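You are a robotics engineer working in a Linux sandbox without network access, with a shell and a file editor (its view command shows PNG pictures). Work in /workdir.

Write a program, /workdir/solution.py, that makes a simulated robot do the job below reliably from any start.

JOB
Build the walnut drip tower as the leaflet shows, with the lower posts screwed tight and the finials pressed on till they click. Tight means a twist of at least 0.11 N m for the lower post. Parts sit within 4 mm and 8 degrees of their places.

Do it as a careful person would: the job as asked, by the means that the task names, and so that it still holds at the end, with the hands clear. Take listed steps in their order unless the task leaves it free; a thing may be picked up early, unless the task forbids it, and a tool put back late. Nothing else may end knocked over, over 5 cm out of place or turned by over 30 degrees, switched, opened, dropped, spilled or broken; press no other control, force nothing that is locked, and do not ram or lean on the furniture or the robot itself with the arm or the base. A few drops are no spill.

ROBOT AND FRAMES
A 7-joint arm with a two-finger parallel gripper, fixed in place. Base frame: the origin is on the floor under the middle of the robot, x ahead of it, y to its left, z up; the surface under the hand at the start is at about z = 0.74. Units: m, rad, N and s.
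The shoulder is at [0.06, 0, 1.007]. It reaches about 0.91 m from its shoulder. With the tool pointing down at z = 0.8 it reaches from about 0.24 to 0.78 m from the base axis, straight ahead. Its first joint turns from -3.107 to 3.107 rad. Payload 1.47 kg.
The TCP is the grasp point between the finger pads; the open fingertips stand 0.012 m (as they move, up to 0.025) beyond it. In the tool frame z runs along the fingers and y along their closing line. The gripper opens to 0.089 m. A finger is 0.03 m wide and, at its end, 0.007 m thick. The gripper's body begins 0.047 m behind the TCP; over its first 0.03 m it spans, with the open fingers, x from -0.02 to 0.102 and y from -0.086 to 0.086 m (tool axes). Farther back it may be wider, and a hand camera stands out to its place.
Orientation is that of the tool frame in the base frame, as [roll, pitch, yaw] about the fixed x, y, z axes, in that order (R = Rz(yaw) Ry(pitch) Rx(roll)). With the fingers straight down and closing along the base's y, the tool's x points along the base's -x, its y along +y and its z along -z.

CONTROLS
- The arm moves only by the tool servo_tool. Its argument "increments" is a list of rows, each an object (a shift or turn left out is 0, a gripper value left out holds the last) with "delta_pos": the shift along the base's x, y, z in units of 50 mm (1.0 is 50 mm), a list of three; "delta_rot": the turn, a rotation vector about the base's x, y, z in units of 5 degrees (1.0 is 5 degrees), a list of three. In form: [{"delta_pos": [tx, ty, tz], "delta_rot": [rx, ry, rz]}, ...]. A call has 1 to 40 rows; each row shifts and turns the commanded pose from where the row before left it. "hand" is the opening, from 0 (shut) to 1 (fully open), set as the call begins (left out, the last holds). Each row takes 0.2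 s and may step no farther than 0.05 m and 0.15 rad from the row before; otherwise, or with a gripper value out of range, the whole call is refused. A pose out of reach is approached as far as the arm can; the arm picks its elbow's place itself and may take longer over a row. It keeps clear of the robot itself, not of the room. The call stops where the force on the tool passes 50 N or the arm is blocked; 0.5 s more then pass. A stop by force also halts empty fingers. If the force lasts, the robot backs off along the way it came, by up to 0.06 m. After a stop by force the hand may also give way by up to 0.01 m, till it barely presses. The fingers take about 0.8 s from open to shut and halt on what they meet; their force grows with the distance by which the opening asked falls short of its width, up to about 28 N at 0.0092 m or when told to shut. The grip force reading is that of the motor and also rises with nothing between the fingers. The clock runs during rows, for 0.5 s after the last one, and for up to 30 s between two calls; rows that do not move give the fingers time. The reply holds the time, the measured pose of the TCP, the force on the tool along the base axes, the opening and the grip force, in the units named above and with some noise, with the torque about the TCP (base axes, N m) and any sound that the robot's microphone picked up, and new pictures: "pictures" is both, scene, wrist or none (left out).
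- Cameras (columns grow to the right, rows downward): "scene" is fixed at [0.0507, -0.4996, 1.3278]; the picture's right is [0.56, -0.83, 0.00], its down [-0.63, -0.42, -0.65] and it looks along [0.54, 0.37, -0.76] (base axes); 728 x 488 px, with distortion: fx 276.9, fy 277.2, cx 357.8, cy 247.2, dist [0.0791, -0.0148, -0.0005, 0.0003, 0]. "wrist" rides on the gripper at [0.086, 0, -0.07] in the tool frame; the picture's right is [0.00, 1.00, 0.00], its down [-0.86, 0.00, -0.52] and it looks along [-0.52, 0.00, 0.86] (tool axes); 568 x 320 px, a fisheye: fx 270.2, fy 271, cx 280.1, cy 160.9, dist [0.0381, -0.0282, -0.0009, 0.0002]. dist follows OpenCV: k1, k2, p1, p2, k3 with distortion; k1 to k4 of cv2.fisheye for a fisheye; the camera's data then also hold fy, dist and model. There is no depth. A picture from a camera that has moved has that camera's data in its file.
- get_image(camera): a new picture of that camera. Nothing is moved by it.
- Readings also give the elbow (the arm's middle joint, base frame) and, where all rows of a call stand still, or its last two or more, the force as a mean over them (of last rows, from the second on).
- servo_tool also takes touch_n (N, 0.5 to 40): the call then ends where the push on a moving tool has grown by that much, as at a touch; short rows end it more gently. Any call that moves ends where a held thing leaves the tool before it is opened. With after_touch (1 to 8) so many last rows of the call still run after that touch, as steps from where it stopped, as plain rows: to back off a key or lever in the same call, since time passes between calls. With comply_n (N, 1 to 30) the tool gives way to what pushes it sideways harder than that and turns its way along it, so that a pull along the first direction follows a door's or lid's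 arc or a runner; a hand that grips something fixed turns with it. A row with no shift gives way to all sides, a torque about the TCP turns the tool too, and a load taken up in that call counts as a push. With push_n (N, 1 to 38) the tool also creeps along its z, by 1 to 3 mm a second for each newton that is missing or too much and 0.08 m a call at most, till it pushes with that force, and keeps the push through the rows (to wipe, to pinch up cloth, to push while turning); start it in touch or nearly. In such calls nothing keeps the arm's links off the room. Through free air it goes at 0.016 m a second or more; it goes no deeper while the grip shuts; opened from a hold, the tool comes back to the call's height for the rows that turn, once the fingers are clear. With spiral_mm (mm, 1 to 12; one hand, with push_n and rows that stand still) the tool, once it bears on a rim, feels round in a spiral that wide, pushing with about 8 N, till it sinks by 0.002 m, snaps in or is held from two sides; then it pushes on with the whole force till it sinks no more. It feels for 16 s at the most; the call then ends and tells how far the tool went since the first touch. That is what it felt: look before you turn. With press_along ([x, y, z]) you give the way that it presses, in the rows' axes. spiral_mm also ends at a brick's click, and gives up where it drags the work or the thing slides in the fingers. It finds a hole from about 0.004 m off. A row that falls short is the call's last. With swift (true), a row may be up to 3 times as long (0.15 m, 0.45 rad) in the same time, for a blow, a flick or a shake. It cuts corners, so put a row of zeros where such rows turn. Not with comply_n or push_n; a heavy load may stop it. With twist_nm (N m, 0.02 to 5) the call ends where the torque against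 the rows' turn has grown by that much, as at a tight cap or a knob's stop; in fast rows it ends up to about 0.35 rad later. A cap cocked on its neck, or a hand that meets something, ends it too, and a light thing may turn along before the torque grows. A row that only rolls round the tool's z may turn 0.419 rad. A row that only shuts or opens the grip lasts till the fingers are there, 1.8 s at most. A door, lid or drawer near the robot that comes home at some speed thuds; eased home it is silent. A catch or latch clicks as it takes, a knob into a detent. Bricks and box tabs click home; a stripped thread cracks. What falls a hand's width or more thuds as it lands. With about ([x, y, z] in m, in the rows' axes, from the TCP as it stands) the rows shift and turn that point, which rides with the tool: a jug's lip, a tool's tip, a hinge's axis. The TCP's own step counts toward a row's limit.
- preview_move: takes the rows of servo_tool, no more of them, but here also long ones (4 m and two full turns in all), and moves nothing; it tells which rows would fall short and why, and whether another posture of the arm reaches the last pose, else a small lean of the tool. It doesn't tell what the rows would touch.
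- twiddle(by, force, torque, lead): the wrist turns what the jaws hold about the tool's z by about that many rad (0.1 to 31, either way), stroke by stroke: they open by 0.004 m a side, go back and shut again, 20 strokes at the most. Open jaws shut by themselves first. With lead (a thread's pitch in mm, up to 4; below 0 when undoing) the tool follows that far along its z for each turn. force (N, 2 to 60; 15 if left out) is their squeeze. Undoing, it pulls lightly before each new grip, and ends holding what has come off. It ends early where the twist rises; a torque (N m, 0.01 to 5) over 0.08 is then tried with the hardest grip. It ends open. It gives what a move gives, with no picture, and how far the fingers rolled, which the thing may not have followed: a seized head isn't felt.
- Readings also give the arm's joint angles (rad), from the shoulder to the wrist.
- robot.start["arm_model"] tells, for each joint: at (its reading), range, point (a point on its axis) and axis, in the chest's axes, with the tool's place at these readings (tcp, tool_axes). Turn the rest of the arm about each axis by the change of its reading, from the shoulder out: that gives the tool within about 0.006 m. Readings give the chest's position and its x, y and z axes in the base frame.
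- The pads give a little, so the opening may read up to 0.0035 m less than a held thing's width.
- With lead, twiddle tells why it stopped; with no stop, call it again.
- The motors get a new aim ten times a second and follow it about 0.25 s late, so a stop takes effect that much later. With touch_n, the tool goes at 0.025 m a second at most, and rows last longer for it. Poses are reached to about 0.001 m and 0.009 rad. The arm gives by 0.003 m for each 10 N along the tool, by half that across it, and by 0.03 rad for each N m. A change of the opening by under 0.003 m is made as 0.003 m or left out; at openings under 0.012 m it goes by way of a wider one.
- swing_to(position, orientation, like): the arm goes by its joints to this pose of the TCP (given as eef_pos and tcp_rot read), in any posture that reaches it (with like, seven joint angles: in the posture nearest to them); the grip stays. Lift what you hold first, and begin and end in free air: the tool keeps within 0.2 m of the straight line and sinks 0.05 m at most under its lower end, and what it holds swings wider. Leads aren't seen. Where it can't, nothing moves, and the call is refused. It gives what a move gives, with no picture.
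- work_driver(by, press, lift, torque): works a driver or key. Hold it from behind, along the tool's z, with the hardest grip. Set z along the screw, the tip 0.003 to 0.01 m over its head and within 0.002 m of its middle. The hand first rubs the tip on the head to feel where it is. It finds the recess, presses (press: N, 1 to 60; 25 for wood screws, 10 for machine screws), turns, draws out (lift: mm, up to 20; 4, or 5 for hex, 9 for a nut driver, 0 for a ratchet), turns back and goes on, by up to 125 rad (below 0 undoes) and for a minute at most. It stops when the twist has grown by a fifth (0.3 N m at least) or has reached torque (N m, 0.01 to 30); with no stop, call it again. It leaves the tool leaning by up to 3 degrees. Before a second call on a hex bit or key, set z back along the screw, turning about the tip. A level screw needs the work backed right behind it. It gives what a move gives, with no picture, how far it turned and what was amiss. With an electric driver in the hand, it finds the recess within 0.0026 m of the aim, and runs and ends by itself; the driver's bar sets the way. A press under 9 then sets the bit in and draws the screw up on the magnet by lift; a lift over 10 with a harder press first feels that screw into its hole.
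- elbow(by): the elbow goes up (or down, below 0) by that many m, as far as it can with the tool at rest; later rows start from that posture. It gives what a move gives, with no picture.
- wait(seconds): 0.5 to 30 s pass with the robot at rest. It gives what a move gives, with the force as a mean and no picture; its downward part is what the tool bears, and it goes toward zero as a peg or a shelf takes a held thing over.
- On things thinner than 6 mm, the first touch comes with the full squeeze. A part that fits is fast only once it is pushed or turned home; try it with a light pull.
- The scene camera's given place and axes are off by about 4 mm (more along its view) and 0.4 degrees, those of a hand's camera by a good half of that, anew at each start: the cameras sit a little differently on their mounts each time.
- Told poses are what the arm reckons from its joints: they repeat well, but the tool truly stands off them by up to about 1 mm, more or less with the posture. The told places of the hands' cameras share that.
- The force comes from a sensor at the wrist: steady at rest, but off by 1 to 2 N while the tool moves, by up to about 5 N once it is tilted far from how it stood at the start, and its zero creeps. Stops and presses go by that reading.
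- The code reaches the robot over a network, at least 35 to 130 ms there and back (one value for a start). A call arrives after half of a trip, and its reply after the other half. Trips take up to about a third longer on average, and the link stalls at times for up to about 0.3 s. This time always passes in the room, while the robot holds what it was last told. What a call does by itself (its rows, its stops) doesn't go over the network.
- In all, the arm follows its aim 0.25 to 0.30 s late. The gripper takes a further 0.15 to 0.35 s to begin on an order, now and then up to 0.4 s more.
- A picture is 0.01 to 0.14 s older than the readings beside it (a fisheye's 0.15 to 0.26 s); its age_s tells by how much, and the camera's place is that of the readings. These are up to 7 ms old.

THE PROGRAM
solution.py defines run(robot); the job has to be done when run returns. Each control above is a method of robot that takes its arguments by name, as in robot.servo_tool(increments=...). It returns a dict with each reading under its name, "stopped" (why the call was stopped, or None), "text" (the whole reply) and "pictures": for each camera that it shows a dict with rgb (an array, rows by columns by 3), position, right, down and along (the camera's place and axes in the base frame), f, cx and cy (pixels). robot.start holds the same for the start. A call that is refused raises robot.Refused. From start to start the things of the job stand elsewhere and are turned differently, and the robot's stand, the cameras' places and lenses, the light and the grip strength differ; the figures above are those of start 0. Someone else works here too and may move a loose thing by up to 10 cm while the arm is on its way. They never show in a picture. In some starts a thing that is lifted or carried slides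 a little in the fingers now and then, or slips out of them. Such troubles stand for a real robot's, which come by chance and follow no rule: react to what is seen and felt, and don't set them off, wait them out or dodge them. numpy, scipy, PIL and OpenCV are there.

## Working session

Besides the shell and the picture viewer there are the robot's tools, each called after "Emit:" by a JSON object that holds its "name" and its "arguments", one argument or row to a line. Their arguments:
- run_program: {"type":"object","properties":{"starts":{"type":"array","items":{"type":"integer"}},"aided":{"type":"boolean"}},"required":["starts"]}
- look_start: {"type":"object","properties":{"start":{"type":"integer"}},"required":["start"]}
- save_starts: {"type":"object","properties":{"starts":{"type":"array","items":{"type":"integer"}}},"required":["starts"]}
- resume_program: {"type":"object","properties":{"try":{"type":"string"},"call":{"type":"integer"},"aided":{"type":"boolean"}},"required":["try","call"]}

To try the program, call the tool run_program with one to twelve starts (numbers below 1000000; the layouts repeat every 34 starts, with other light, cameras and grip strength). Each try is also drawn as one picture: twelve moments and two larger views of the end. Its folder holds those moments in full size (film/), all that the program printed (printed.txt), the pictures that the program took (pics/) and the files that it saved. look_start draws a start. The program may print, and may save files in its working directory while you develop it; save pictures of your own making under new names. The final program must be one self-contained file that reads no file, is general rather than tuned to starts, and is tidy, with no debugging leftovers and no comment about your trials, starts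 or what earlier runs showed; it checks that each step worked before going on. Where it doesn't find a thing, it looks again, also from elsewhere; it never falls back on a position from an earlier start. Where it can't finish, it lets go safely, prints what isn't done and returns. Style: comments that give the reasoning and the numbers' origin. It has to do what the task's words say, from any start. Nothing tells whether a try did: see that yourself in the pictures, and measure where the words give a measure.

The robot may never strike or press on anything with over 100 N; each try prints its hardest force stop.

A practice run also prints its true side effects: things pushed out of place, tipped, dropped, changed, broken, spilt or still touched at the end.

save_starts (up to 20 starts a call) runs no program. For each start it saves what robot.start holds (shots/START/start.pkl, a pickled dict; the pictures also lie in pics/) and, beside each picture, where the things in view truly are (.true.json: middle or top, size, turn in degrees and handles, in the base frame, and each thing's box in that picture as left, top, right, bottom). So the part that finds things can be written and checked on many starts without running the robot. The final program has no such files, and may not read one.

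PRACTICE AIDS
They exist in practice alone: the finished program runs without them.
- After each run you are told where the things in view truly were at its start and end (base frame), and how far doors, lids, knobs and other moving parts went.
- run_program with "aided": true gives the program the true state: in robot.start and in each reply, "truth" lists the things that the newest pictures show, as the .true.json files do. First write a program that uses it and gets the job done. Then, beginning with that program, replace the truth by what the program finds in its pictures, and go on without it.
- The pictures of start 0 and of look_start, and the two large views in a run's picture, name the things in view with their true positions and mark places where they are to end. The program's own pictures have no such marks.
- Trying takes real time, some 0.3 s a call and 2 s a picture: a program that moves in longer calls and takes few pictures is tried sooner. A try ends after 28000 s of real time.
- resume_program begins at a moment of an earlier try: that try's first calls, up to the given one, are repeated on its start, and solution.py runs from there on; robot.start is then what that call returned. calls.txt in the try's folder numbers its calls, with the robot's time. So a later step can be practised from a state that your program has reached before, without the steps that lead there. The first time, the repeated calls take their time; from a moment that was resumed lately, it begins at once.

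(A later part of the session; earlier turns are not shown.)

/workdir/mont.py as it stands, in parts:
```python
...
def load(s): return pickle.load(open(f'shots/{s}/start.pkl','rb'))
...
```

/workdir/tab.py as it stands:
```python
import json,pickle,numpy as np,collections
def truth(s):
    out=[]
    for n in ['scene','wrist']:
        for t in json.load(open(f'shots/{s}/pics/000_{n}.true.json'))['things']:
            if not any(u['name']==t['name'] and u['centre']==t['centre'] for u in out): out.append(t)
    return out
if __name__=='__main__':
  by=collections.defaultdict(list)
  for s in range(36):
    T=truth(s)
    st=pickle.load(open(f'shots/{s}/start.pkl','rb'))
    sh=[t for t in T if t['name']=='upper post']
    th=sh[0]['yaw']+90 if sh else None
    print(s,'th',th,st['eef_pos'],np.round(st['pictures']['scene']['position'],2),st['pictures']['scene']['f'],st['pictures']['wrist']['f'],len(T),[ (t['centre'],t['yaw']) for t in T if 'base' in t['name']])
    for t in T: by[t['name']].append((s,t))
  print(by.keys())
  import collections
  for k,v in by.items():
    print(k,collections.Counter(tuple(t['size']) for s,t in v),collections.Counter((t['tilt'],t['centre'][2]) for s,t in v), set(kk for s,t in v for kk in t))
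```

```bash
cd /workdir; cat > tab2.py <<'E'
from tab import *
np.set_printoptions(precision=3,suppress=True,linewidth=200)
rows=collections.defaultdict(list)
for s in range(34):
    T=truth(s)
    up=[t for t in T if t['name']=='upper post']
    lp=[t for t in T if t['name']=='lower post'][0]
    sh=[t for t in T if t['name']=='tower shelf']
    th=np.radians(up[0]['yaw']+90)
    R=np.array([[np.cos(th),np.sin(th)],[-np.sin(th),np.cos(th)]])
    o=np.array(up[0]['centre'][:2])
    print(s,round(np.degrees(th)),'o',o, 'robot in table frame',R@(-o))
    cnt=collections.Counter()
    for t in T:
        p=R@(np.array(t['centre'][:2])-o)
        n=t['name']+str(cnt[t['name']]); cnt[t['name']]+=1
        rows[n].append((s,round(p[0],3),round(p[1],3),t['centre'][2],round(t['yaw']-np.degrees(th)),t['tilt'],round(np.hypot(*t['centre'][:2]),2)))
for k,v in rows.items():
    print(k)
    if k[:-1] in('upper post','lower post','tower shelf'):
        a=np.array(v); print(a.min(0),a.max(0)); continue
    print('; '.join(' '.join(str(float(x)) if i in (1,2,3,6) else str(int(x)) for i,x in enumerate(r)) for r in v))
E
python3 tab2.py
```

```text
0 0 o [0.556 0.085] robot in table frame [-0.556 -0.085]
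1 45 o [0.368 0.559] robot in table frame [-0.655 -0.135]
2 0 o [0.621 0.24 ] robot in table frame [-0.621 -0.24 ]
3 33 o [0.449 0.462] robot in table frame [-0.628 -0.143]
4 0 o [0.606 0.085] robot in table frame [-0.606 -0.085]
5 1 o [0.537 0.188] robot in table frame [-0.54  -0.179]
6 46 o [0.403 0.525] robot in table frame [-0.658 -0.075]
7 0 o [0.606 0.135] robot in table frame [-0.606 -0.135]
8 0 o [0.556 0.084] robot in table frame [-0.556 -0.084]
9 1 o [0.549 0.042] robot in table frame [-0.55  -0.032]
10 2 o [0.614 0.082] robot in table frame [-0.616 -0.061]
11 45 o [0.368 0.559] robot in table frame [-0.655 -0.135]
12 3 o [0.597 0.141] robot in table frame [-0.604 -0.11 ]
13 43 o [0.431 0.548] robot in table frame [-0.689 -0.107]
14 45 o [0.404 0.524] robot in table frame [-0.656 -0.085]
15 45 o [0.387 0.517] robot in table frame [-0.639 -0.092]
16 0 o [ 0.616 -0.012] robot in table frame [-0.616  0.012]
17 1 o [0.607 0.087] robot in table frame [-0.608 -0.076]
18 45 o [0.439 0.489] robot in table frame [-0.656 -0.035]
19 0 o [ 0.606 -0.015] robot in table frame [-0.606  0.015]
20 0 o [0.606 0.035] robot in table frame [-0.606 -0.035]
21 45 o [0.368 0.559] robot in table frame [-0.655 -0.135]
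22 45 o [0.439 0.489] robot in table frame [-0.656 -0.035]
23 0 o [0.606 0.035] robot in table frame [-0.606 -0.035]
24 0 o [0.606 0.135] robot in table frame [-0.606 -0.135]
25 0 o [0.556 0.185] robot in table frame [-0.556 -0.185]
26 47 o [0.427 0.481] robot in table frame [-0.643 -0.016]
27 46 o [0.374 0.564] robot in table frame [-0.666 -0.123]
28 45 o [0.361 0.557] robot in table frame [-0.649 -0.139]
29 0 o [0.615 0.09 ] robot in table frame [-0.615 -0.09 ]
30 0 o [0.606 0.135] robot in table frame [-0.606 -0.135]
31 0 o [0.606 0.085] robot in table frame [-0.606 -0.085]
32 2 o [0.61  0.039] robot in table frame [-0.611 -0.018]
33 0 o [0.617 0.136] robot in table frame [-0.617 -0.136]
walnut tower base0
0 -0.102 -0.206 0.754 -158 0 0.47; 1 -0.121 -0.226 0.754 -81 0 0.54; 2 -0.083 -0.236 0.754 -75 0 0.54; 3 -0.066 -0.239 0.754 -111 0 0.57; 4 -0.076 -0.243 0.754 111 0 0.55; 5 -0.104 -0.236 0.754 23 0 0.44; 6 -0.064 -0.238 0.754 -8 0 0.62; 7 -0.074 -0.284 0.754 170 0 0.55; 8 -0.135 -0.216 0.754 7 0 0.44; 9 -0.06 -0.225 0.754 76 0 0.53; 10 -0.137 -0.196 0.754 -169 0 0.5; 11 -0.077 -0.265 0.754 -6 0 0.59; 12 -0.062 -0.203 0.754 1 0 0.55; 13 -0.038 -0.222 0.754 32 0 0.66; 14 -0.09 -0.238 0.754 -185 0 0.59; 15 -0.081 -0.252 0.754 -88 0 0.58; 16 -0.123 -0.251 0.754 57 0 0.56; 17 -0.125 -0.174 0.754 3 0 0.49; 18 -0.13 -0.245 0.754 -92 0 0.57; 19 -0.06 -0.27 0.754 -92 0 0.62; 20 -0.052 -0.257 0.754 80 0 0.6; 21 -0.086 -0.233 0.754 -177 0 0.58; 22 -0.091 -0.255 0.754 62 0 0.61; 23 -0.079 -0.241 0.754 -71 0 0.57; 24 -0.123 -0.211 0.754 -79 0 0.49; 25 -0.145 -0.237 0.754 114 0 0.41; 26 -0.06 -0.231 0.754 45 0 0.62; 27 -0.118 -0.219 0.754 21 0 0.56; 28 -0.098 -0.26 0.754 34 0 0.56; 29 -0.077 -0.235 0.754 52 0 0.56; 30 -0.067 -0.268 0.754 -94 0 0.56; 31 -0.078 -0.273 0.754 -12 0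 0.56; 32 -0.114 -0.242 0.754 119 0 0.55; 33 -0.084 -0.245 0.754 140 0 0.54
upper post0
[  0.     0.     0.     0.82 -90.     0.     0.55] [ 33.     0.     0.     0.82 -90.     0.     0.7 ]
tower shelf0
[  0.     -0.038  -0.537   0.758 -98.      0.      0.63 ] [ 33.      0.1    -0.474   0.758 -78.      0.      0.81 ]
white seat ring0
0 -0.172 -0.44 0.754 -90 0 0.52; 1 -0.171 -0.44 0.754 -90 0 0.57; 2 -0.187 -0.445 0.754 -90 0 0.48; 3 -0.07 -0.439 0.754 -78 0 0.63; 4 -0.172 -0.44 0.754 -90 0 0.56; 5 -0.248 -0.552 0.754 -176 0 0.47; 6 -0.18 -0.438 0.754 -91 0 0.6; 7 -0.221 -0.444 0.754 3 0 0.49; 8 -0.172 -0.439 0.754 -90 0 0.52; 9 -0.268 -0.592 0.754 40 0 0.63; 10 -0.292 -0.545 0.754 90 1 0.58; 11 -0.164 -0.444 0.754 -98 0 0.58; 12 -0.186 -0.437 0.754 -93 0 0.53; 13 -0.142 -0.443 0.754 -88 0 0.64; 14 -0.173 -0.44 0.754 -90 0 0.6; 15 -0.156 -0.447 0.754 -90 0 0.6; 16 -0.182 -0.443 0.754 -90 0 0.63; 17 -0.181 -0.439 0.754 -91 0 0.56; 18 -0.172 -0.441 0.754 -90 0 0.63; 19 -0.172 -0.44 0.754 -90 0 0.63; 20 -0.172 -0.44 0.754 -90 0 0.59; 21 -0.171 -0.44 0.754 -90 0 0.57; 22 -0.172 -0.441 0.754 -90 0 0.63; 23 -0.172 -0.44 0.754 -90 0 0.59; 24 -0.172 -0.44 0.754 -90 0 0.53; 25 -0.166 -0.454 0.754 -95 0 0.47; 26 -0.173 -0.438 0.754 -92 0 0.63; 27 -0.187 -0.436 0.754 -91 0 0.57; 28 -0.256 -0.591 0.754 70 0 0.6; 29 -0.181 -0.445 0.754 -90 0 0.56; 30 -0.261 -0.555 0.754 71 0 0.54; 31 -0.172 -0.44 0.754 -90 0 0.56; 32 -0.191 -0.438 0.754 -92 0 0.59; 33 -0.183 -0.441 0.754 -90 0 0.53
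upper post1
[  0.     -0.001  -0.056   0.82  -90.      0.      0.55 ] [ 33.      0.001  -0.054   0.82  -90.      0.      0.69 ]
tower shelf1
[  0.     -0.12   -0.53    0.758 -98.      0.      0.56 ] [ 33.      0.02   -0.49    0.758 -78.      0.      0.74 ]
white seat ring1
0 -0.172 -0.515 0.754 -90 0 0.58; 1 -0.171 -0.515 0.754 -90 0 0.62; 2 -0.187 -0.52 0.754 -90 0 0.52; 3 -0.105 -0.573 0.754 -158 0 0.68; 4 -0.172 -0.515 0.754 -90 0 0.61; 5 -0.162 -0.515 0.754 -91 0 0.51; 6 -0.182 -0.513 0.754 -91 0 0.65; 7 -0.172 -0.515 0.754 -90 0 0.58; 8 -0.232 -0.559 0.754 -88 0 0.57; 9 -0.174 -0.519 0.754 -91 0 0.61; 10 -0.198 -0.505 0.754 -92 0 0.61; 11 -0.175 -0.518 0.754 -98 0 0.61; 12 -0.277 -0.461 0.754 44 0 0.48; 13 -0.14 -0.518 0.754 -88 0 0.69; 14 -0.268 -0.582 0.755 -143 3 0.63; 15 -0.156 -0.522 0.754 -90 0 0.65; 16 -0.182 -0.518 0.754 -90 0 0.69; 17 -0.182 -0.514 0.754 -91 0 0.61; 18 -0.172 -0.515 0.754 -90 0 0.68; 19 -0.259 -0.45 0.754 102 0 0.58; 20 -0.172 -0.515 0.754 -90 0 0.65; 21 -0.177 -0.533 0.754 -90 0 0.62; 22 -0.172 -0.515 0.754 -90 0 0.68; 23 -0.172 -0.515 0.754 -90 0 0.65; 24 -0.172 -0.515 0.754 -90 0 0.58; 25 -0.268 -0.588 0.754 -96 0 0.5; 26 -0.176 -0.512 0.754 -92 0 0.68; 27 -0.188 -0.511 0.754 -91 0 0.62; 28 -0.165 -0.518 0.754 -90 0 0.62; 29 -0.258 -0.556 0.754 -107 0 0.59; 30 -0.172 -0.515 0.754 -90 0 0.58; 31 -0.172 -0.515 0.754 -90 0 0.61; 32 -0.194 -0.513 0.754 -92 0 0.65; 33 -0.183 -0.516 0.754 -90 0 0.58
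drip carafe0
0 -0.09 0.12 0.796 -90 0 0.51; 1 -0.089 0.12 0.796 -90 0 0.62; 2 -0.091 0.119 0.796 -90 0 0.64; 3 -0.09 0.12 0.796 -90 0 0.6; 4 -0.09 0.12 0.796 -90 0 0.56; 5 -0.09 0.12 0.796 -90 0 0.54; 6 -0.09 0.12 0.796 -90 0 0.6; 7 -0.09 0.12 0.796 -90 0 0.58; 8 -0.09 0.121 0.796 -90 0 0.51; 9 -0.089 0.121 0.796 -90 0 0.49; 10 -0.091 0.12 0.796 -90 0 0.56; 11 -0.083 0.135 0.796 65 0 0.63; 12 -0.089 0.121 0.796 -90 0 0.56; 13 -0.09 0.119 0.796 -90 0 0.64; 14 -0.071 0.091 0.796 -169 0 0.61; 15 -0.09 0.12 0.796 -90 0 0.59; 16 -0.091 0.12 0.796 -90 0 0.54; 17 -0.09 0.121 0.796 -90 0 0.55; 18 -0.09 0.12 0.796 -90 0 0.59; 19 -0.09 0.12 0.796 -90 0 0.53; 20 -0.09 0.12 0.796 -90 0 0.54; 21 -0.089 0.12 0.796 -90 0 0.62; 22 -0.09 0.12 0.796 -90 0 0.59; 23 -0.09 0.12 0.796 -90 0 0.54; 24 -0.09 0.12 0.796 -90 0 0.58; 25 -0.079 0.117 0.796 -83 0 0.56; 26 -0.091 0.119 0.796 -90 0 0.57; 27 -0.09 0.12 0.796 -90 0 0.62; 28 -0.091 0.119 0.796 -90 0 0.62; 29 -0.089 0.12 0.796 -90 0 0.57; 30 -0.09 0.12 0.796 -90 0 0.58; 31 -0.09 0.12 0.796 -90 0 0.56; 32 -0.091 0.119 0.796 -90 0 0.54; 33 -0.077 0.136 0.796 97 0 0.6
carafe cover0
0 -0.185 0.135 0.753 -90 0 0.43; 1 -0.148 0.023 0.753 -170 0 0.53; 2 -0.186 0.134 0.753 -90 0 0.57; 3 -0.185 0.136 0.753 -90 0 0.52; 4 -0.185 0.135 0.753 -90 0 0.48; 5 -0.262 0.15 0.753 -9 0 0.43; 6 -0.185 0.135 0.753 -90 0 0.52; 7 -0.185 0.135 0.753 -90 0 0.5; 8 -0.185 0.136 0.753 -90 0 0.43; 9 -0.231 0.119 0.753 175 0 0.35; 10 -0.185 0.135 0.753 -90 0 0.47; 11 -0.185 0.135 0.753 -90 0 0.54; 12 -0.184 0.137 0.753 -90 0 0.49; 13 -0.185 0.134 0.753 -90 0 0.56; 14 -0.185 0.136 0.753 -90 0 0.52; 15 -0.187 0.112 0.753 -120 0 0.5; 16 -0.186 0.135 0.753 -90 0 0.45; 17 -0.185 0.135 0.753 -90 0 0.47; 18 -0.185 0.134 0.753 -90 0 0.5; 19 -0.185 0.135 0.753 -90 0 0.44; 20 -0.185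 0.135 0.753 -90 0 0.45; 21 -0.185 0.135 0.753 -90 0 0.54; 22 -0.185 0.134 0.753 -90 0 0.5; 23 -0.185 0.135 0.753 -90 0 0.45; 24 -0.185 0.135 0.753 -90 0 0.5; 25 -0.185 0.135 0.753 -90 0 0.49; 26 -0.186 0.135 0.753 -90 0 0.48; 27 -0.228 0.15 0.753 13 0 0.52; 28 -0.186 0.134 0.753 -90 0 0.54; 29 -0.184 0.136 0.753 -90 0 0.49; 30 -0.185 0.135 0.753 -90 0 0.5; 31 -0.185 0.135 0.753 -90 0 0.48; 32 -0.186 0.133 0.753 -90 0 0.45; 33 -0.185 0.135 0.753 -90 0 0.51
brew glass0
0 -0.135 -0.047 0.793 109 0 0.42; 1 -0.086 -0.063 0.793 -31 0 0.57; 2 -0.213 -0.231 0.787 -8 0 0.41; 3 -0.237 -0.237 0.787 -204 0 0.4; 4 -0.13 -0.064 0.793 98 0 0.48; 5 -0.217 -0.051 0.793 -88 0 0.35; 6 -0.267 -0.21 0.787 -219 0 0.41; 7 -0.123 -0.062 0.793 -40 0 0.49; 8 -0.086 -0.057 0.793 24 0 0.47; 9 -0.119 -0.06 0.793 -91 0 0.43; 10 -0.064 -0.057 0.793 -181 0 0.55; 11 -0.153 -0.113 0.787 -213 0 0.5; 12 -0.13 -0.035 0.793 164 0 0.48; 13 -0.267 -0.064 0.793 -205 0 0.42; 14 -0.251 -0.06 0.793 46 0 0.41; 15 -0.214 -0.167 0.787 -83 0 0.43; 16 -0.278 -0.035 0.793 118 0 0.34; 17 -0.122 -0.033 0.793 -79 0 0.49; 18 -0.177 -0.127 0.776 -188 46 0.49; 19 -0.154 -0.179 0.768 164 90 0.49; 20 -0.043 -0.126 0.775 -176 51 0.57; 21 -0.103 -0.145 0.774 -63 63 0.55; 22 -0.065 -0.062 0.793 105 0 0.59; 23 -0.243 -0.144 0.787 -156 0 0.38; 24 -0.079 -0.06 0.793 -85 0 0.53; 25 -0.114 -0.048 0.793 159 0 0.46; 26 -0.087 -0.071 0.793 -85 0 0.56; 27 -0.084 -0.015 0.793 -90 0 0.59; 28 -0.117 -0.073 0.793 -124 0 0.54; 29 -0.119 -0.044 0.793 -130 0 0.5; 30 -0.289 -0.137 0.787 7 0 0.32; 31 -0.085 -0.015 0.793 -90 0 0.53; 32 -0.075 -0.055 0.793 111 0 0.54; 33 -0.141 -0.07 0.793 -67 0 0.48
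stone filter0
0 -0.217 0.016 0.775 156 0 0.35; 1 -0.264 0.151 0.775 79 0 0.48; 2 -0.173 0.015 0.775 -177 0 0.52; 3 -0.17 0.035 0.775 -90 0 0.49; 4 -0.17 0.035 0.775 -90 0 0.45; 5 -0.174 0.066 0.775 10 0 0.44; 6 -0.137 0.002 0.775 122 0 0.53; 7 -0.17 0.035 0.775 -90 0 0.47; 8 -0.162 0.025 0.775 -176 0 0.41; 9 -0.169 0.036 0.775 -90 0 0.39; 10 -0.08 0.034 0.775 -147 0 0.54; 11 -0.132 -0.004 0.775 -25 0 0.54; 12 -0.17 0.036 0.775 -90 0 0.46; 13 -0.17 0.035 0.775 -90 0 0.54; 14 -0.196 0.04 0.775 -49 0 0.48; 15 -0.224 -0.006 0.775 -214 0 0.42; 16 -0.17 0.035 0.775 -90 0 0.45; 17 -0.254 0.032 0.775 -168 0 0.37; 18 -0.17 0.035 0.775 -90 0 0.49; 19 -0.17 0.035 0.775 -90 0 0.44; 20 -0.17 0.035 0.775 -90 0 0.44; 21 -0.17 0.035 0.775 -90 0 0.51; 22 -0.17 0.035 0.775 -90 0 0.49; 23 -0.133 0.039 0.775 -11 0 0.48; 24 -0.17 0.035 0.775 -90 0 0.47; 25 -0.17 0.035 0.775 -90 0 0.44; 26 -0.17 0.034 0.775 -90 0 0.48; 27 -0.17 0.035 0.775 -90 0 0.52; 28 -0.26 0.12 0.775 83 0 0.47; 29 -0.17 0.036 0.775 -90 0 0.46; 30 -0.25 0.002 0.775 104 0 0.38; 31 -0.196 0.001 0.775 -176 0 0.42; 32 -0.181 0.039 0.775 -3 0 0.43; 33 -0.11 0.043 0.775 169 0 0.54
shower dish0
0 -0.302 -0.18 0.748 44 0 0.27; 1 -0.252 -0.153 0.748 -84 0 0.4; 2 -0.265 -0.138 0.748 -71 0 0.37; 3 -0.232 -0.056 0.754 -17 0 0.41; 4 -0.226 -0.236 0.748 12 0 0.41; 5 -0.269 -0.153 0.748 75 0 0.27; 6 -0.263 -0.013 0.754 34 0 0.4; 7 -0.276 -0.145 0.748 -47 0 0.33; 8 -0.286 -0.149 0.748 171 0 0.28; 9 -0.256 -0.193 0.748 6 0 0.33; 10 -0.307 -0.194 0.748 143 0 0.34; 11 -0.276 -0.192 0.748 46 0 0.38; 12 -0.244 -0.231 0.748 140 0 0.38; 13 -0.27 -0.188 0.748 -97 0 0.43; 14 -0.264 -0.238 0.748 126 0 0.42; 15 -0.134 -0.049 0.754 -221 0 0.51; 16 -0.304 -0.233 0.748 118 0 0.4; 17 -0.209 -0.043 0.754 -83 0 0.4; 18 -0.264 -0.151 0.748 -91 0 0.41; 19 -0.227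 -0.225 0.748 34 0 0.45; 20 -0.205 -0.143 0.748 -27 0 0.42; 21 -0.22 -0.04 0.754 -90 0 0.45; 22 -0.26 -0.194 0.748 80 0 0.43; 23 -0.241 -0.238 0.748 -89 0 0.42; 24 -0.291 -0.186 0.748 -132 0 0.32; 25 -0.223 -0.056 0.754 100 0 0.36; 26 -0.3 -0.175 0.748 39 0 0.38; 27 -0.249 -0.016 0.754 -185 0 0.43; 28 -0.267 -0.17 0.748 -114 0 0.38; 29 -0.242 -0.21 0.748 -121 0 0.39; 30 -0.214 -0.222 0.748 -78 0 0.4; 31 -0.204 -0.142 0.748 99 0 0.41; 32 -0.28 -0.173 0.748 37 0 0.37; 33 -0.297 -0.18 0.748 135 0 0.32
drip valve0
0 -0.219 -0.685 0.754 111 61 0.69; 1 -0.218 -0.651 0.77 -179 0 0.68; 2 -0.171 -0.737 0.764 -160 0 0.67; 3 -0.037 -0.657 0.77 144 0 0.78; 4 -0.191 -0.661 0.77 -153 0 0.71; 5 -0.209 -0.65 0.77 -105 0 0.58; 6 -0.214 -0.735 0.764 -126 0 0.8; 7 -0.206 -0.683 0.764 -11 0 0.68; 8 -0.161 -0.654 0.77 157 0 0.69; 9 -0.192 -0.654 0.77 91 0 0.72; 10 -0.207 -0.717 0.764 -118 0 0.77; 11 -0.25 -0.759 0.764 -163 180 0.74; 12 -0.231 -0.75 0.764 -140 0 0.74; 13 -0.236 -0.724 0.764 -47 180 0.77; 14 -0.222 -0.697 0.754 -40 61 0.75; 15 -0.129 -0.645 0.76 -88 61 0.75; 16 -0.219 -0.656 0.77 -158 0 0.78; 17 -0.25 -0.627 0.764 -180 75 0.66; 18 -0.251 -0.62 0.77 -68 0 0.71; 19 -0.19 -0.61 0.77 -90 0 0.75; 20 -0.152 -0.668 0.763 4 87 0.78; 21 -0.175 -0.704 0.764 -149 0 0.74; 22 -0.17 -0.683 0.764 1 0 0.81; 23 -0.249 -0.618 0.77 -177 0 0.68; 24 -0.282 -0.616 0.77 -54 0 0.58; 25 -0.188 -0.704 0.764 60 0 0.64; 26 -0.202 -0.649 0.77 -223 0 0.77; 27 -0.233 -0.678 0.764 61 0 0.7; 28 -0.211 -0.734 0.764 54 0 0.74; 29 -0.278 -0.647 0.77 166 0 0.65; 30 -0.199 -0.667 0.762 -10 84 0.67; 31 -0.144 -0.724 0.764 45 0 0.79; 32 -0.251 -0.654 0.77 -148 0 0.73; 33 -0.241 -0.72 0.764 -147 0 0.69
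water glass0
0 -0.276 0.126 0.794 5 0 0.35; 1 -0.252 0.075 0.794 -90 0 0.46; 2 -0.276 0.04 0.794 -114 0 0.44; 3 -0.319 0.076 0.788 124 0 0.38; 4 -0.264 0.127 0.794 91 0 0.4; 5 -0.252 0.075 0.794 -90 0 0.38; 6 -0.269 0.122 0.794 -218 0 0.44; 7 -0.252 0.075 0.794 -90 0 0.41; 8 -0.266 0.022 0.794 101 0 0.31; 9 -0.276 0.038 0.794 -22 0 0.28; 10 -0.253 0.074 0.794 -90 0 0.39; 11 -0.276 0.014 0.794 -49 0 0.41; 12 -0.276 0.122 0.794 119 0 0.4; 13 -0.275 0.159 0.794 38 0 0.49; 14 -0.313 0.132 0.788 -3 0 0.41; 15 -0.274 0.147 0.794 -180 0 0.44; 16 -0.1 0.024 0.795 174 4 0.52; 17 -0.269 0.127 0.794 -45 0 0.4; 18 -0.312 0.128 0.788 88 0 0.38; 19 -0.252 0.075 0.794 -90 0 0.36; 20 -0.268 0.037 0.794 12 0 0.35; 21 -0.252 0.075 0.794 -90 0 0.46; 22 -0.274 0.113 0.794 113 0 0.41; 23 -0.252 0.075 0.794 -90 0 0.37; 24 -0.252 0.075 0.794 -90 0 0.41; 25 -0.278 0.096 0.795 -80 0 0.4; 26 -0.266 0.127 0.794 -153 0 0.4; 27 -0.251 0.074 0.794 -90 0 0.46; 28 -0.258 -0.005 0.794 -97 0 0.41; 29 -0.251 0.076 0.794 -90 0 0.4; 30 -0.252 0.075 0.794 -90 0 0.41; 31 -0.252 0.075 0.794 -90 0 0.39; 32 -0.27 0.106 0.794 -88 0 0.36; 33 -0.266 0.137 0.794 -57 0 0.44
tower lid0
0 -0.248 -0.485 0.76 -90 0 0.5; 1 -0.247 -0.485 0.76 -90 0 0.54; 2 -0.27 -0.511 0.76 90 0 0.44; 3 -0.148 -0.496 0.76 93 0 0.6; 4 -0.256 -0.467 0.76 -30 0 0.52; 5 -0.245 -0.453 0.76 -148 0 0.4; 6 -0.263 -0.459 0.76 -121 0 0.55; 7 -0.252 -0.599 0.76 -15 0 0.58; 8 -0.248 -0.484 0.76 -90 0 0.5; 9 -0.25 -0.488 0.76 -91 0 0.55; 10 -0.273 -0.473 0.76 -92 0 0.54; 11 -0.253 -0.472 0.76 -138 0 0.53; 12 -0.271 -0.556 0.76 95 0 0.56; 13 -0.217 -0.491 0.76 -88 0 0.61; 14 -0.248 -0.484 0.76 -90 0 0.57; 15 -0.239 -0.528 0.76 -196 0 0.59; 16 -0.258 -0.488 0.76 -90 0 0.61; 17 -0.262 -0.527 0.76 13 0 0.57; 18 -0.248 -0.486 0.76 -90 0 0.61; 19 -0.252 -0.533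 0.76 167 0 0.65; 20 -0.257 -0.525 0.76 117 0 0.6; 21 -0.247 -0.485 0.76 -90 0 0.54; 22 -0.251 -0.452 0.76 102 0 0.58; 23 -0.259 -0.513 0.76 -83 0 0.59; 24 -0.255 -0.514 0.76 115 0 0.52; 25 -0.246 -0.493 0.76 -95 0 0.44; 26 -0.251 -0.48 0.76 -92 0 0.61; 27 -0.269 -0.543 0.76 9 0 0.58; 28 -0.241 -0.489 0.76 -90 0 0.54; 29 -0.271 -0.461 0.76 -32 0 0.51; 30 -0.258 -0.446 0.76 41 0 0.47; 31 -0.248 -0.485 0.76 -90 0 0.54; 32 -0.279 -0.5 0.76 -42 0 0.59; 33 -0.27 -0.52 0.76 -126 0 0.52
lower post0
[  0.     -0.002   0.154   0.824 -90.      0.      0.58 ] [ 33.      0.002   0.156   0.824 -90.      0.      0.74 ]
```

```bash
cd /workdir; cat > lib0.py <<'E'
import numpy as np, cv2, pickle, json
from scipy.spatial.transform import Rotation as Rot
np.set_printoptions(precision=4,suppress=True,linewidth=200)
def rpy2R(r): return Rot.from_euler('xyz',r).as_matrix()
def Rz(a): return Rot.from_rotvec([0,0,a]).as_matrix()
def Ry(a): return Rot.from_rotvec([0,a,0]).as_matrix()
def Rx(a): return Rot.from_rotvec([a,0,0]).as_matrix()
DOWN=np.diag([-1.,1,-1])
def down(yaw,lean=0.):
    # lean>0: fingers point away from the camera side
    return Rz(yaw)@Ry(-lean)@DOWN
CAM=np.array([0.086,0,-0.07])
class Arm:
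    def __init__(s,robot):
        s.r=robot; s.last=robot.start; s.sync(); s.n=0; s.log=[]
    def sync(s):
        s.p=np.array(s.last['eef_pos']); s.R=rpy2R(s.last['tcp_rot'])
    def rows(s,p,R,step=0.04,rstep=0.14):
        d=np.array(p)-s.p; w=Rot.from_matrix(R@s.R.T).as_rotvec()
        n=int(max(1,np.ceil(np.linalg.norm(d)/step),np.ceil(np.linalg.norm(w)/rstep)))
        return [dict(delta_pos=(d/n/0.05).tolist(),delta_rot=(w/n/np.radians(5)).tolist())]*n
    def go(s,p,R=None,step=0.04,rstep=0.14,**kw):
        R=s.R if R is None else R
        rows=s.rows(p,R,step,rstep)
        while rows:
            s.last=s.r.servo_tool(increments=rows[:40],**kw); rows=rows[40:]
            if s.last['stopped']: print('STOP',s.last['text']); break
        s.sync()
        e=np.linalg.norm(s.p-p)
        if e>0.002: print('short',e,p,s.p)
        return s.last
    def pic(s,tag,cam='wrist'):
        o=s.r.get_image(camera=cam); pc=o['pictures'][cam]
        s.log.append(dict(tag=tag,pic=pc,p=s.p.copy(),R=s.R.copy(),truth=o.get('truth'),text=o['text']))
        return pc
    def save(s): pickle.dump(s.log,open('log.pkl','wb'))
    def look(s,target,dist,yaw,elev):
        # elev: angle of view from vertical
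        R=down(yaw,elev-np.radians(31.17))
        al=R@np.array([-0.5176,0,0.8556])
        p=np.array(target)-al*dist-R@CAM
        return p,R
E
cat lib0.py > solution.py; cat >> solution.py <<'E'
def run(robot):
    a=Arm(robot)
    print(robot.start.keys()); print(robot.start.get('truth'))
    d=np.radians
    o=a.go([0.45,0,1.1],down(0)); print(o['text'],o.keys())
    a.go([0.55,-0.1,1.12],down(0,d(45))); a.pic('leaf'); print(a.log[-1]['text'])
    for y in (0.0,-0.12,-0.24):
      for z in (1.2,1.08):
        a.go([0.72,y,z],down(0,d(50))); a.pic('leaf')
    a.go([0.5,-0.1,1.1],down(0))
    a.go([0.40,-0.1,1.0],down(0)); a.pic('base')
    a.go([0.45,-0.12,0.85],down(0)); a.pic('base')
    a.go([0.45,-0.3,0.95],down(0));
    a.go([0.45,-0.45,0.9],down(0)); a.pic('tray2')
    a.go([0.35,-0.55,0.85],down(0)); a.pic('tray2')
    a.save()
E
```

```text
(no output)
```

Emit:
{"name": "run_program", "arguments": {
  "starts": [0],
  "aided": true
}}

```text
start 0: the program ran to its end; ended at 26 s after 25 calls; force stops 0; side effects: none; picture: runs/004_start0/film.png
truly, at the start (base frame, m): walnut tower base middle [0.454, -0.121, 0.754], turned -158.0 degrees; upper post middle [0.556, 0.085, 0.82], turned -90.0 degrees; tower shelf middle [0.544, -0.425, 0.758], turned -90.0 degrees; white seat ring middle [0.384, -0.355, 0.754], turned -90.0 degrees; upper post middle [0.556, 0.03, 0.82], turned -90.0 degrees; tower shelf middle [0.462, -0.425, 0.758], turned -90.0 degrees; white seat ring middle [0.384, -0.43, 0.754], turned -90.0 degrees; drip carafe middle [0.466, 0.205, 0.796], turned -90.0 degrees; carafe cover middle [0.371, 0.22, 0.753], turned -90.0 degrees; brew glass middle [0.421, 0.038, 0.793], turned 109.0 degrees; stone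 filter middle [0.339, 0.101, 0.775], turned 156.0 degrees; shower dish middle [0.254, -0.095, 0.748], turned 44.0 degrees; drip valve middle [0.337, -0.6, 0.754], turned 111.0 degrees; water glass middle [0.28, 0.211, 0.794], turned 5.0 degrees; tower lid middle [0.308, -0.4, 0.76], turned -90.0 degrees; lower post middle [0.556, 0.24, 0.824], turned -90.0 degrees
truly, at the end (base frame, m): walnut tower base middle [0.454, -0.121, 0.754], turned -158.0 degrees; upper post middle [0.556, 0.085, 0.82], turned -90.0 degrees; tower shelf middle [0.544, -0.425, 0.758], turned -90.0 degrees; white seat ring middle [0.384, -0.355, 0.754], turned -90.0 degrees; upper post middle [0.556, 0.03, 0.82], turned -90.0 degrees; tower shelf middle [0.462, -0.425, 0.758], turned -90.0 degrees; white seat ring middle [0.384, -0.43, 0.754], turned -90.0 degrees; drip carafe middle [0.466, 0.205, 0.796], turned -90.0 degrees; carafe cover middle [0.371, 0.22, 0.753], turned -90.0 degrees; brew glass middle [0.421, 0.038, 0.793], turned 109.0 degrees; stone filter middle [0.339, 0.101, 0.775], turned 156.0 degrees; shower dish middle [0.254, -0.095, 0.748], turned 44.0 degrees; drip valve middle [0.337, -0.6, 0.754], turned 111.0 degrees; water glass middle [0.28, 0.211, 0.794], turned 5.0 degrees; tower lid middle [0.308, -0.4, 0.76], turned -90.0 degrees; lower post middle [0.556, 0.24, 0.824], turned -90.0 degrees
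 0.82], 'size': [0.02, 0.02, 0.148], 'yaw': -90.0, 'tilt': 0, 'foot_top_z': [0.746, 0.894]}, {'name': 'tower shelf', 'centre': [0.462, -0.425, 0.758], 'size': [0.184, 0.058, 0.01], 'yaw': -90.0, 'tilt': 0, 'foot_top_z': [0.753, 0.763]}, {'name': 'white seat ring', 'centre': [0.384, -0.43, 0.754], 'size': [0.054, 0.054, 0.016], 'yaw': -90.0, 'tilt': 0, 'foot_top_z': [0.746, 0.762]}, {'name': 'drip carafe', 'centre': [0.466, 0.205, 0.796], 'size': [0.081, 0.081, 0.1], 'yaw': -90.0, 'tilt': 0, 'foot_top_z': [0.746, 0.846]}, {'name': 'carafe cover', 'centre': [0.371, 0.22, 0.753], 'size': [0.054, 0.054, 0.015], 'yaw': -90.0, 'tilt': 0, 'foot_top_z': [0.746, 0.761]}, {'name': 'brew glass', 'centre': [0.421, 0.038, 0.793], 'size': [0.056, 0.056, 0.094], 'yaw': 109.0, 'tilt': 0, 'foot_top_z': [0.746, 0.84]}, {'name': 'stone filter', 'centre': [0.339, 0.101, 0.775], 'size': [0.048, 0.048, 0.058], 'yaw': 156.0, 'tilt': 0, 'foot_top_z': [0.746, 0.804]}, {'name': 'shower dish', 'centre': [0.254, -0.095, 0.748], 'size': [0.059, 0.059, 0.016], 'yaw': 44.0, 'tilt': 0, 'foot_top_z': [0.74, 0.756]}, {'name': 'drip valve', 'centre': [0.337, -0.6, 0.754], 'size': [0.048, 0.048, 0.048], 'yaw': 111.0, 'tilt': 61, 'foot_top_z': [0.717, 0.79]}, {'name': 'water glass', 'centre': [0.28, 0.211, 0.794], 'size': [0.06, 0.06, 0.096], 'yaw': 5.0, 'tilt': 0, 'foot_top_z': [0.746, 0.842]}, {'name': 'tower lid', 'centre': [0.308, -0.4, 0.76], 'size': [0.061, 0.061, 0.028], 'yaw': -90.0, 'tilt': 0, 'foot_top_z': [0.746, 0.774]}, {'name': 'lower post', 'centre': [0.556, 0.24, 0.824], 'size': [0.02, 0.02, 0.157], 'yaw': -90.0, 'tilt': 0, 'foot_top_z': [0.746, 0.903]}]
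time: 1.6
eef_pos: [0.4503, -0.0006, 1.0997]
tcp_rot: [3.14, -0.002, -3.14]
wrist_force: [-0.1, 0.4, -0.3]
ft_torque: [-0.05, -0.03, 0.0]
gripper_width: 0.0888
grip_force: 0.0
joint angles: [0.96, -0.436, -0.75, 1.95, -0.29, 1.524, -2.869]
elbow: [0.038, -0.093, 1.2891]
joints allow a turn about the tool's z of: [6.283, -1.047]
chest position: [0.0001, -0.0, 1.007]
chest axes: [[1.0, 0.0, -0.0001], [0.0, 1.0, -0.0001], [0.0001, 0.0001, 1.0]] dict_keys(['stopped', 'text', 'time', 'eef_pos', 'tcp_rot', 'wrist_force', 'ft_torque', 'gripper_width', 'grip_force', 'joint angles', 'elbow', "joints allow a turn about the tool's z of", 'chest position', 'chest axes', 'truth', 'pictures'])
taken
short 0.10875688483953559 [0.45, -0.45, 0.9] [ 0.4495 -0.3465  0.9334]
short 0.23988042854722438 [0.35, -0.55, 0.85] [ 0.4493 -0.3477  0.9322]
```

```bash
cd /workdir; ls -R runs/004_start0; cat runs/004_start0/calls.txt | cut -c1-250; grep -n -A3 STOP runs/004_start0/printed.txt | cut -c1-300
```

```text
runs/004_start0:
calls.txt
film
film.png
log.pkl
pics
printed.txt
solution.py

runs/004_start0/film:
00_0s.png
01_0s.png
02_6s.png
03_6s.png
04_13s.png
05_13s.png
06_19s.png
07_19s.png
08_24s.png
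09_24s.png
10_26s.png
11_26s.png

runs/004_start0/pics:
000_scene.json
000_scene.png
000_wrist.json
000_wrist.png
003_wrist.json
003_wrist.png
006_wrist.json
006_wrist.png
008_wrist.json
008_wrist.png
010_wrist.json
010_wrist.png
013_wrist.json
013_wrist.png
015_wrist.json
015_wrist.png
017_wrist.json
017_wrist.png
021_wrist.json
021_wrist.png
023_wrist.json
023_wrist.png
027_wrist.json
027_wrist.png
029_wrist.json
029_wrist.png
1 1.6 s servo_tool
2 3.4 s servo_tool
3 3.5 s get_image
4 6.2 s servo_tool
5 6.2 s get_image
6 8.2 s servo_tool
7 8.3 s get_image
8 10.8 s servo_tool
9 10.8 s get_image
10 12.9 s servo_tool
11 12.9 s get_image
12 14.8 s servo_tool
13 14.9 s get_image
14 16.3 s servo_tool
15 16.4 s get_image
16 18.6 s servo_tool
17 20.0 s servo_tool
18 20.1 s get_image
19 21.6 s servo_tool
20 21.7 s get_image
21 24.3 s servo_tool
22 25.5 s servo_tool
23 25.6 s get_image
24 26.4 s servo_tool
25 26.4 s get_image
```

View /workdir/runs/004_start0/film.png

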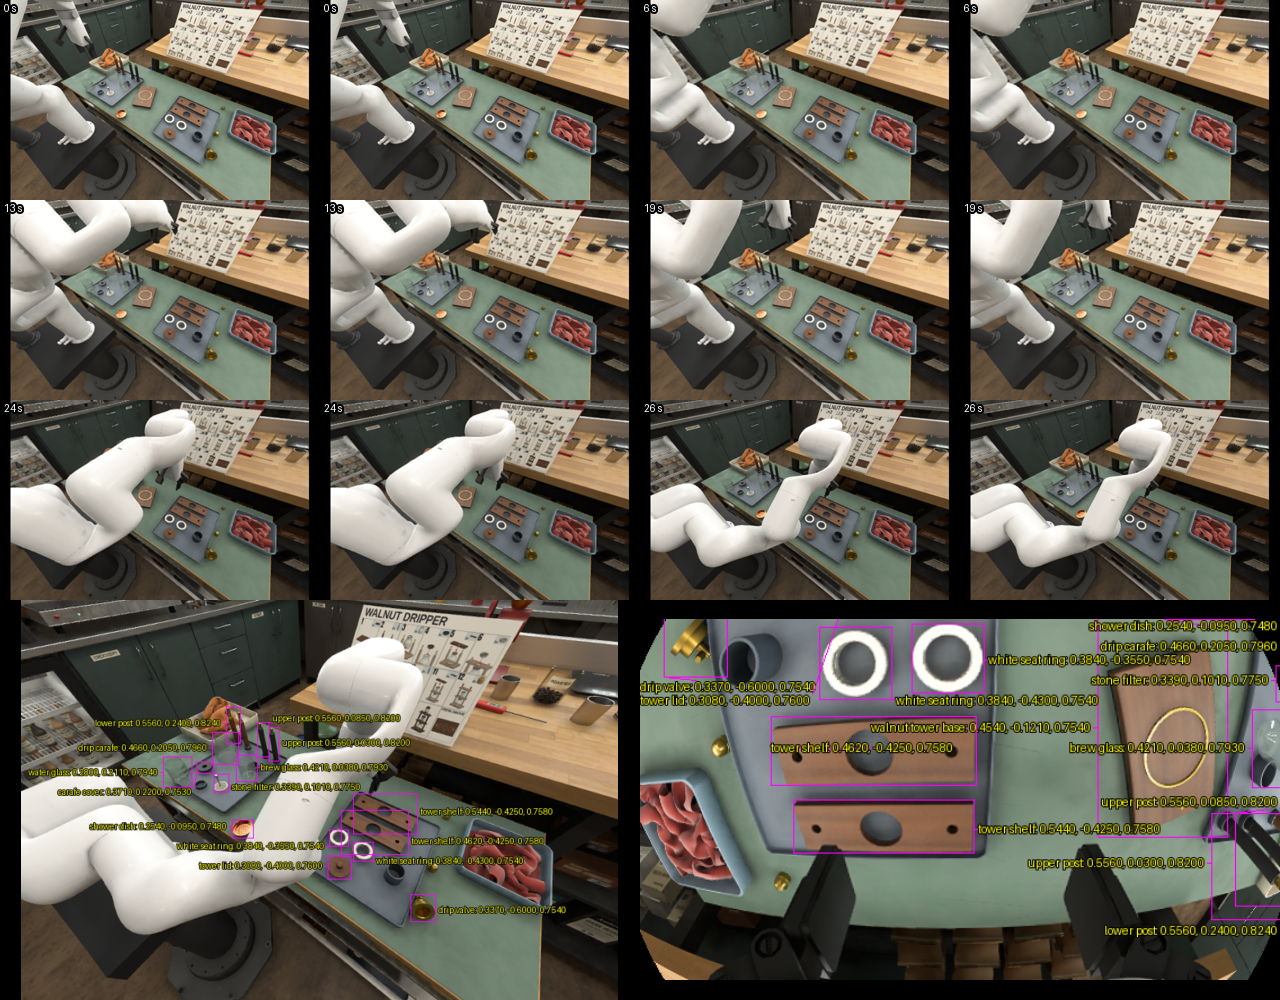

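```bash
cd /workdir; cat > showlog.py <<'E'
import pickle,sys,cv2,numpy as np
def grid(ims,cols):
    while len(ims)%cols: ims.append(np.zeros_like(ims[0]))
    return np.vstack([np.hstack(ims[i:i+cols]) for i in range(0,len(ims),cols)])
if __name__=='__main__':
    L=pickle.load(open(sys.argv[1]+'/log.pkl','rb'))
    idx=eval(sys.argv[2]); sc=float(sys.argv[3]); cols=int(sys.argv[4])
    ims=[]
    for i in idx:
        im=cv2.resize(L[i]['pic']['rgb'][...,::-1],None,fx=sc,fy=sc,interpolation=cv2.INTER_CUBIC)
        cv2.putText(im,f"{i} {L[i]['tag']}",(5,18),0,0.6,(0,255,255),2); ims.append(im)
    cv2.imwrite('v/a.png',grid(ims,cols))
E
python3 showlog.py runs/004_start0 "range(7)" 1.3 2; python3 -c "
import pickle
L=pickle.load(open('runs/004_start0/log.pkl','rb'))
for l in L: print(l['tag'],l['p'],l['pic']['position'],l['pic']['age_s'])
"; cat runs/004_start0/pics/02[79]*.json
```

```text
leaf [ 0.5497 -0.0994  1.1206] [ 0.4393 -0.0996  1.1101] 0.237
leaf [ 7.193e-01 -2.000e-04  1.199e+00] [6.1060e-01 8.0000e-04 1.1781e+00] 0.246
leaf [7.2100e-01 4.0000e-04 1.0813e+00] [6.1210e-01 7.0000e-04 1.0609e+00] 0.229
leaf [ 0.7194 -0.1202  1.1987] [ 0.6106 -0.1196  1.1785] 0.248
leaf [ 0.7202 -0.1204  1.0805] [ 0.6114 -0.1204  1.0611] 0.231
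leaf [ 0.7202 -0.24    1.2001] [ 0.6116 -0.2394  1.1795] 0.254
leaf [ 0.72   -0.2402  1.0796] [ 0.6113 -0.2387  1.0593] 0.236
base [ 0.3998 -0.1002  0.9998] [ 0.3143 -0.0999  1.0703] 0.228
base [ 0.4502 -0.1197  0.8495] [ 0.3656 -0.1192  0.9208] 0.243
tray2 [ 0.4495 -0.3465  0.9334] [ 0.364  -0.3456  1.0036] 0.239
tray2 [ 0.4493 -0.3477  0.9322] [ 0.3638 -0.347   1.0029] 0.242
{"position": [0.364, -0.3456, 1.0036], "right": [0.005, 1.0, 0.0032], "down": [0.8551, -0.006, 0.5184], "along": [0.5184, 0.0001, -0.8552], "f": 270.2, "cx": 280.1, "cy": 160.9, "fy": 271.0, "dist": [0.0381, -0.0282, -0.0009, 0.0002], "model": "fisheye", "age_s": 0.239}{"position": [0.3638, -0.347, 1.0029], "right": [0.005, 1.0, 0.0023], "down": [0.8554, -0.0054, 0.518], "along": [0.518, -0.0006, -0.8554], "f": 270.2, "cx": 280.1, "cy": 160.9, "fy": 271.0, "dist": [0.0381, -0.0282, -0.0009, 0.0002], "model": "fisheye", "age_s": 0.242}
```

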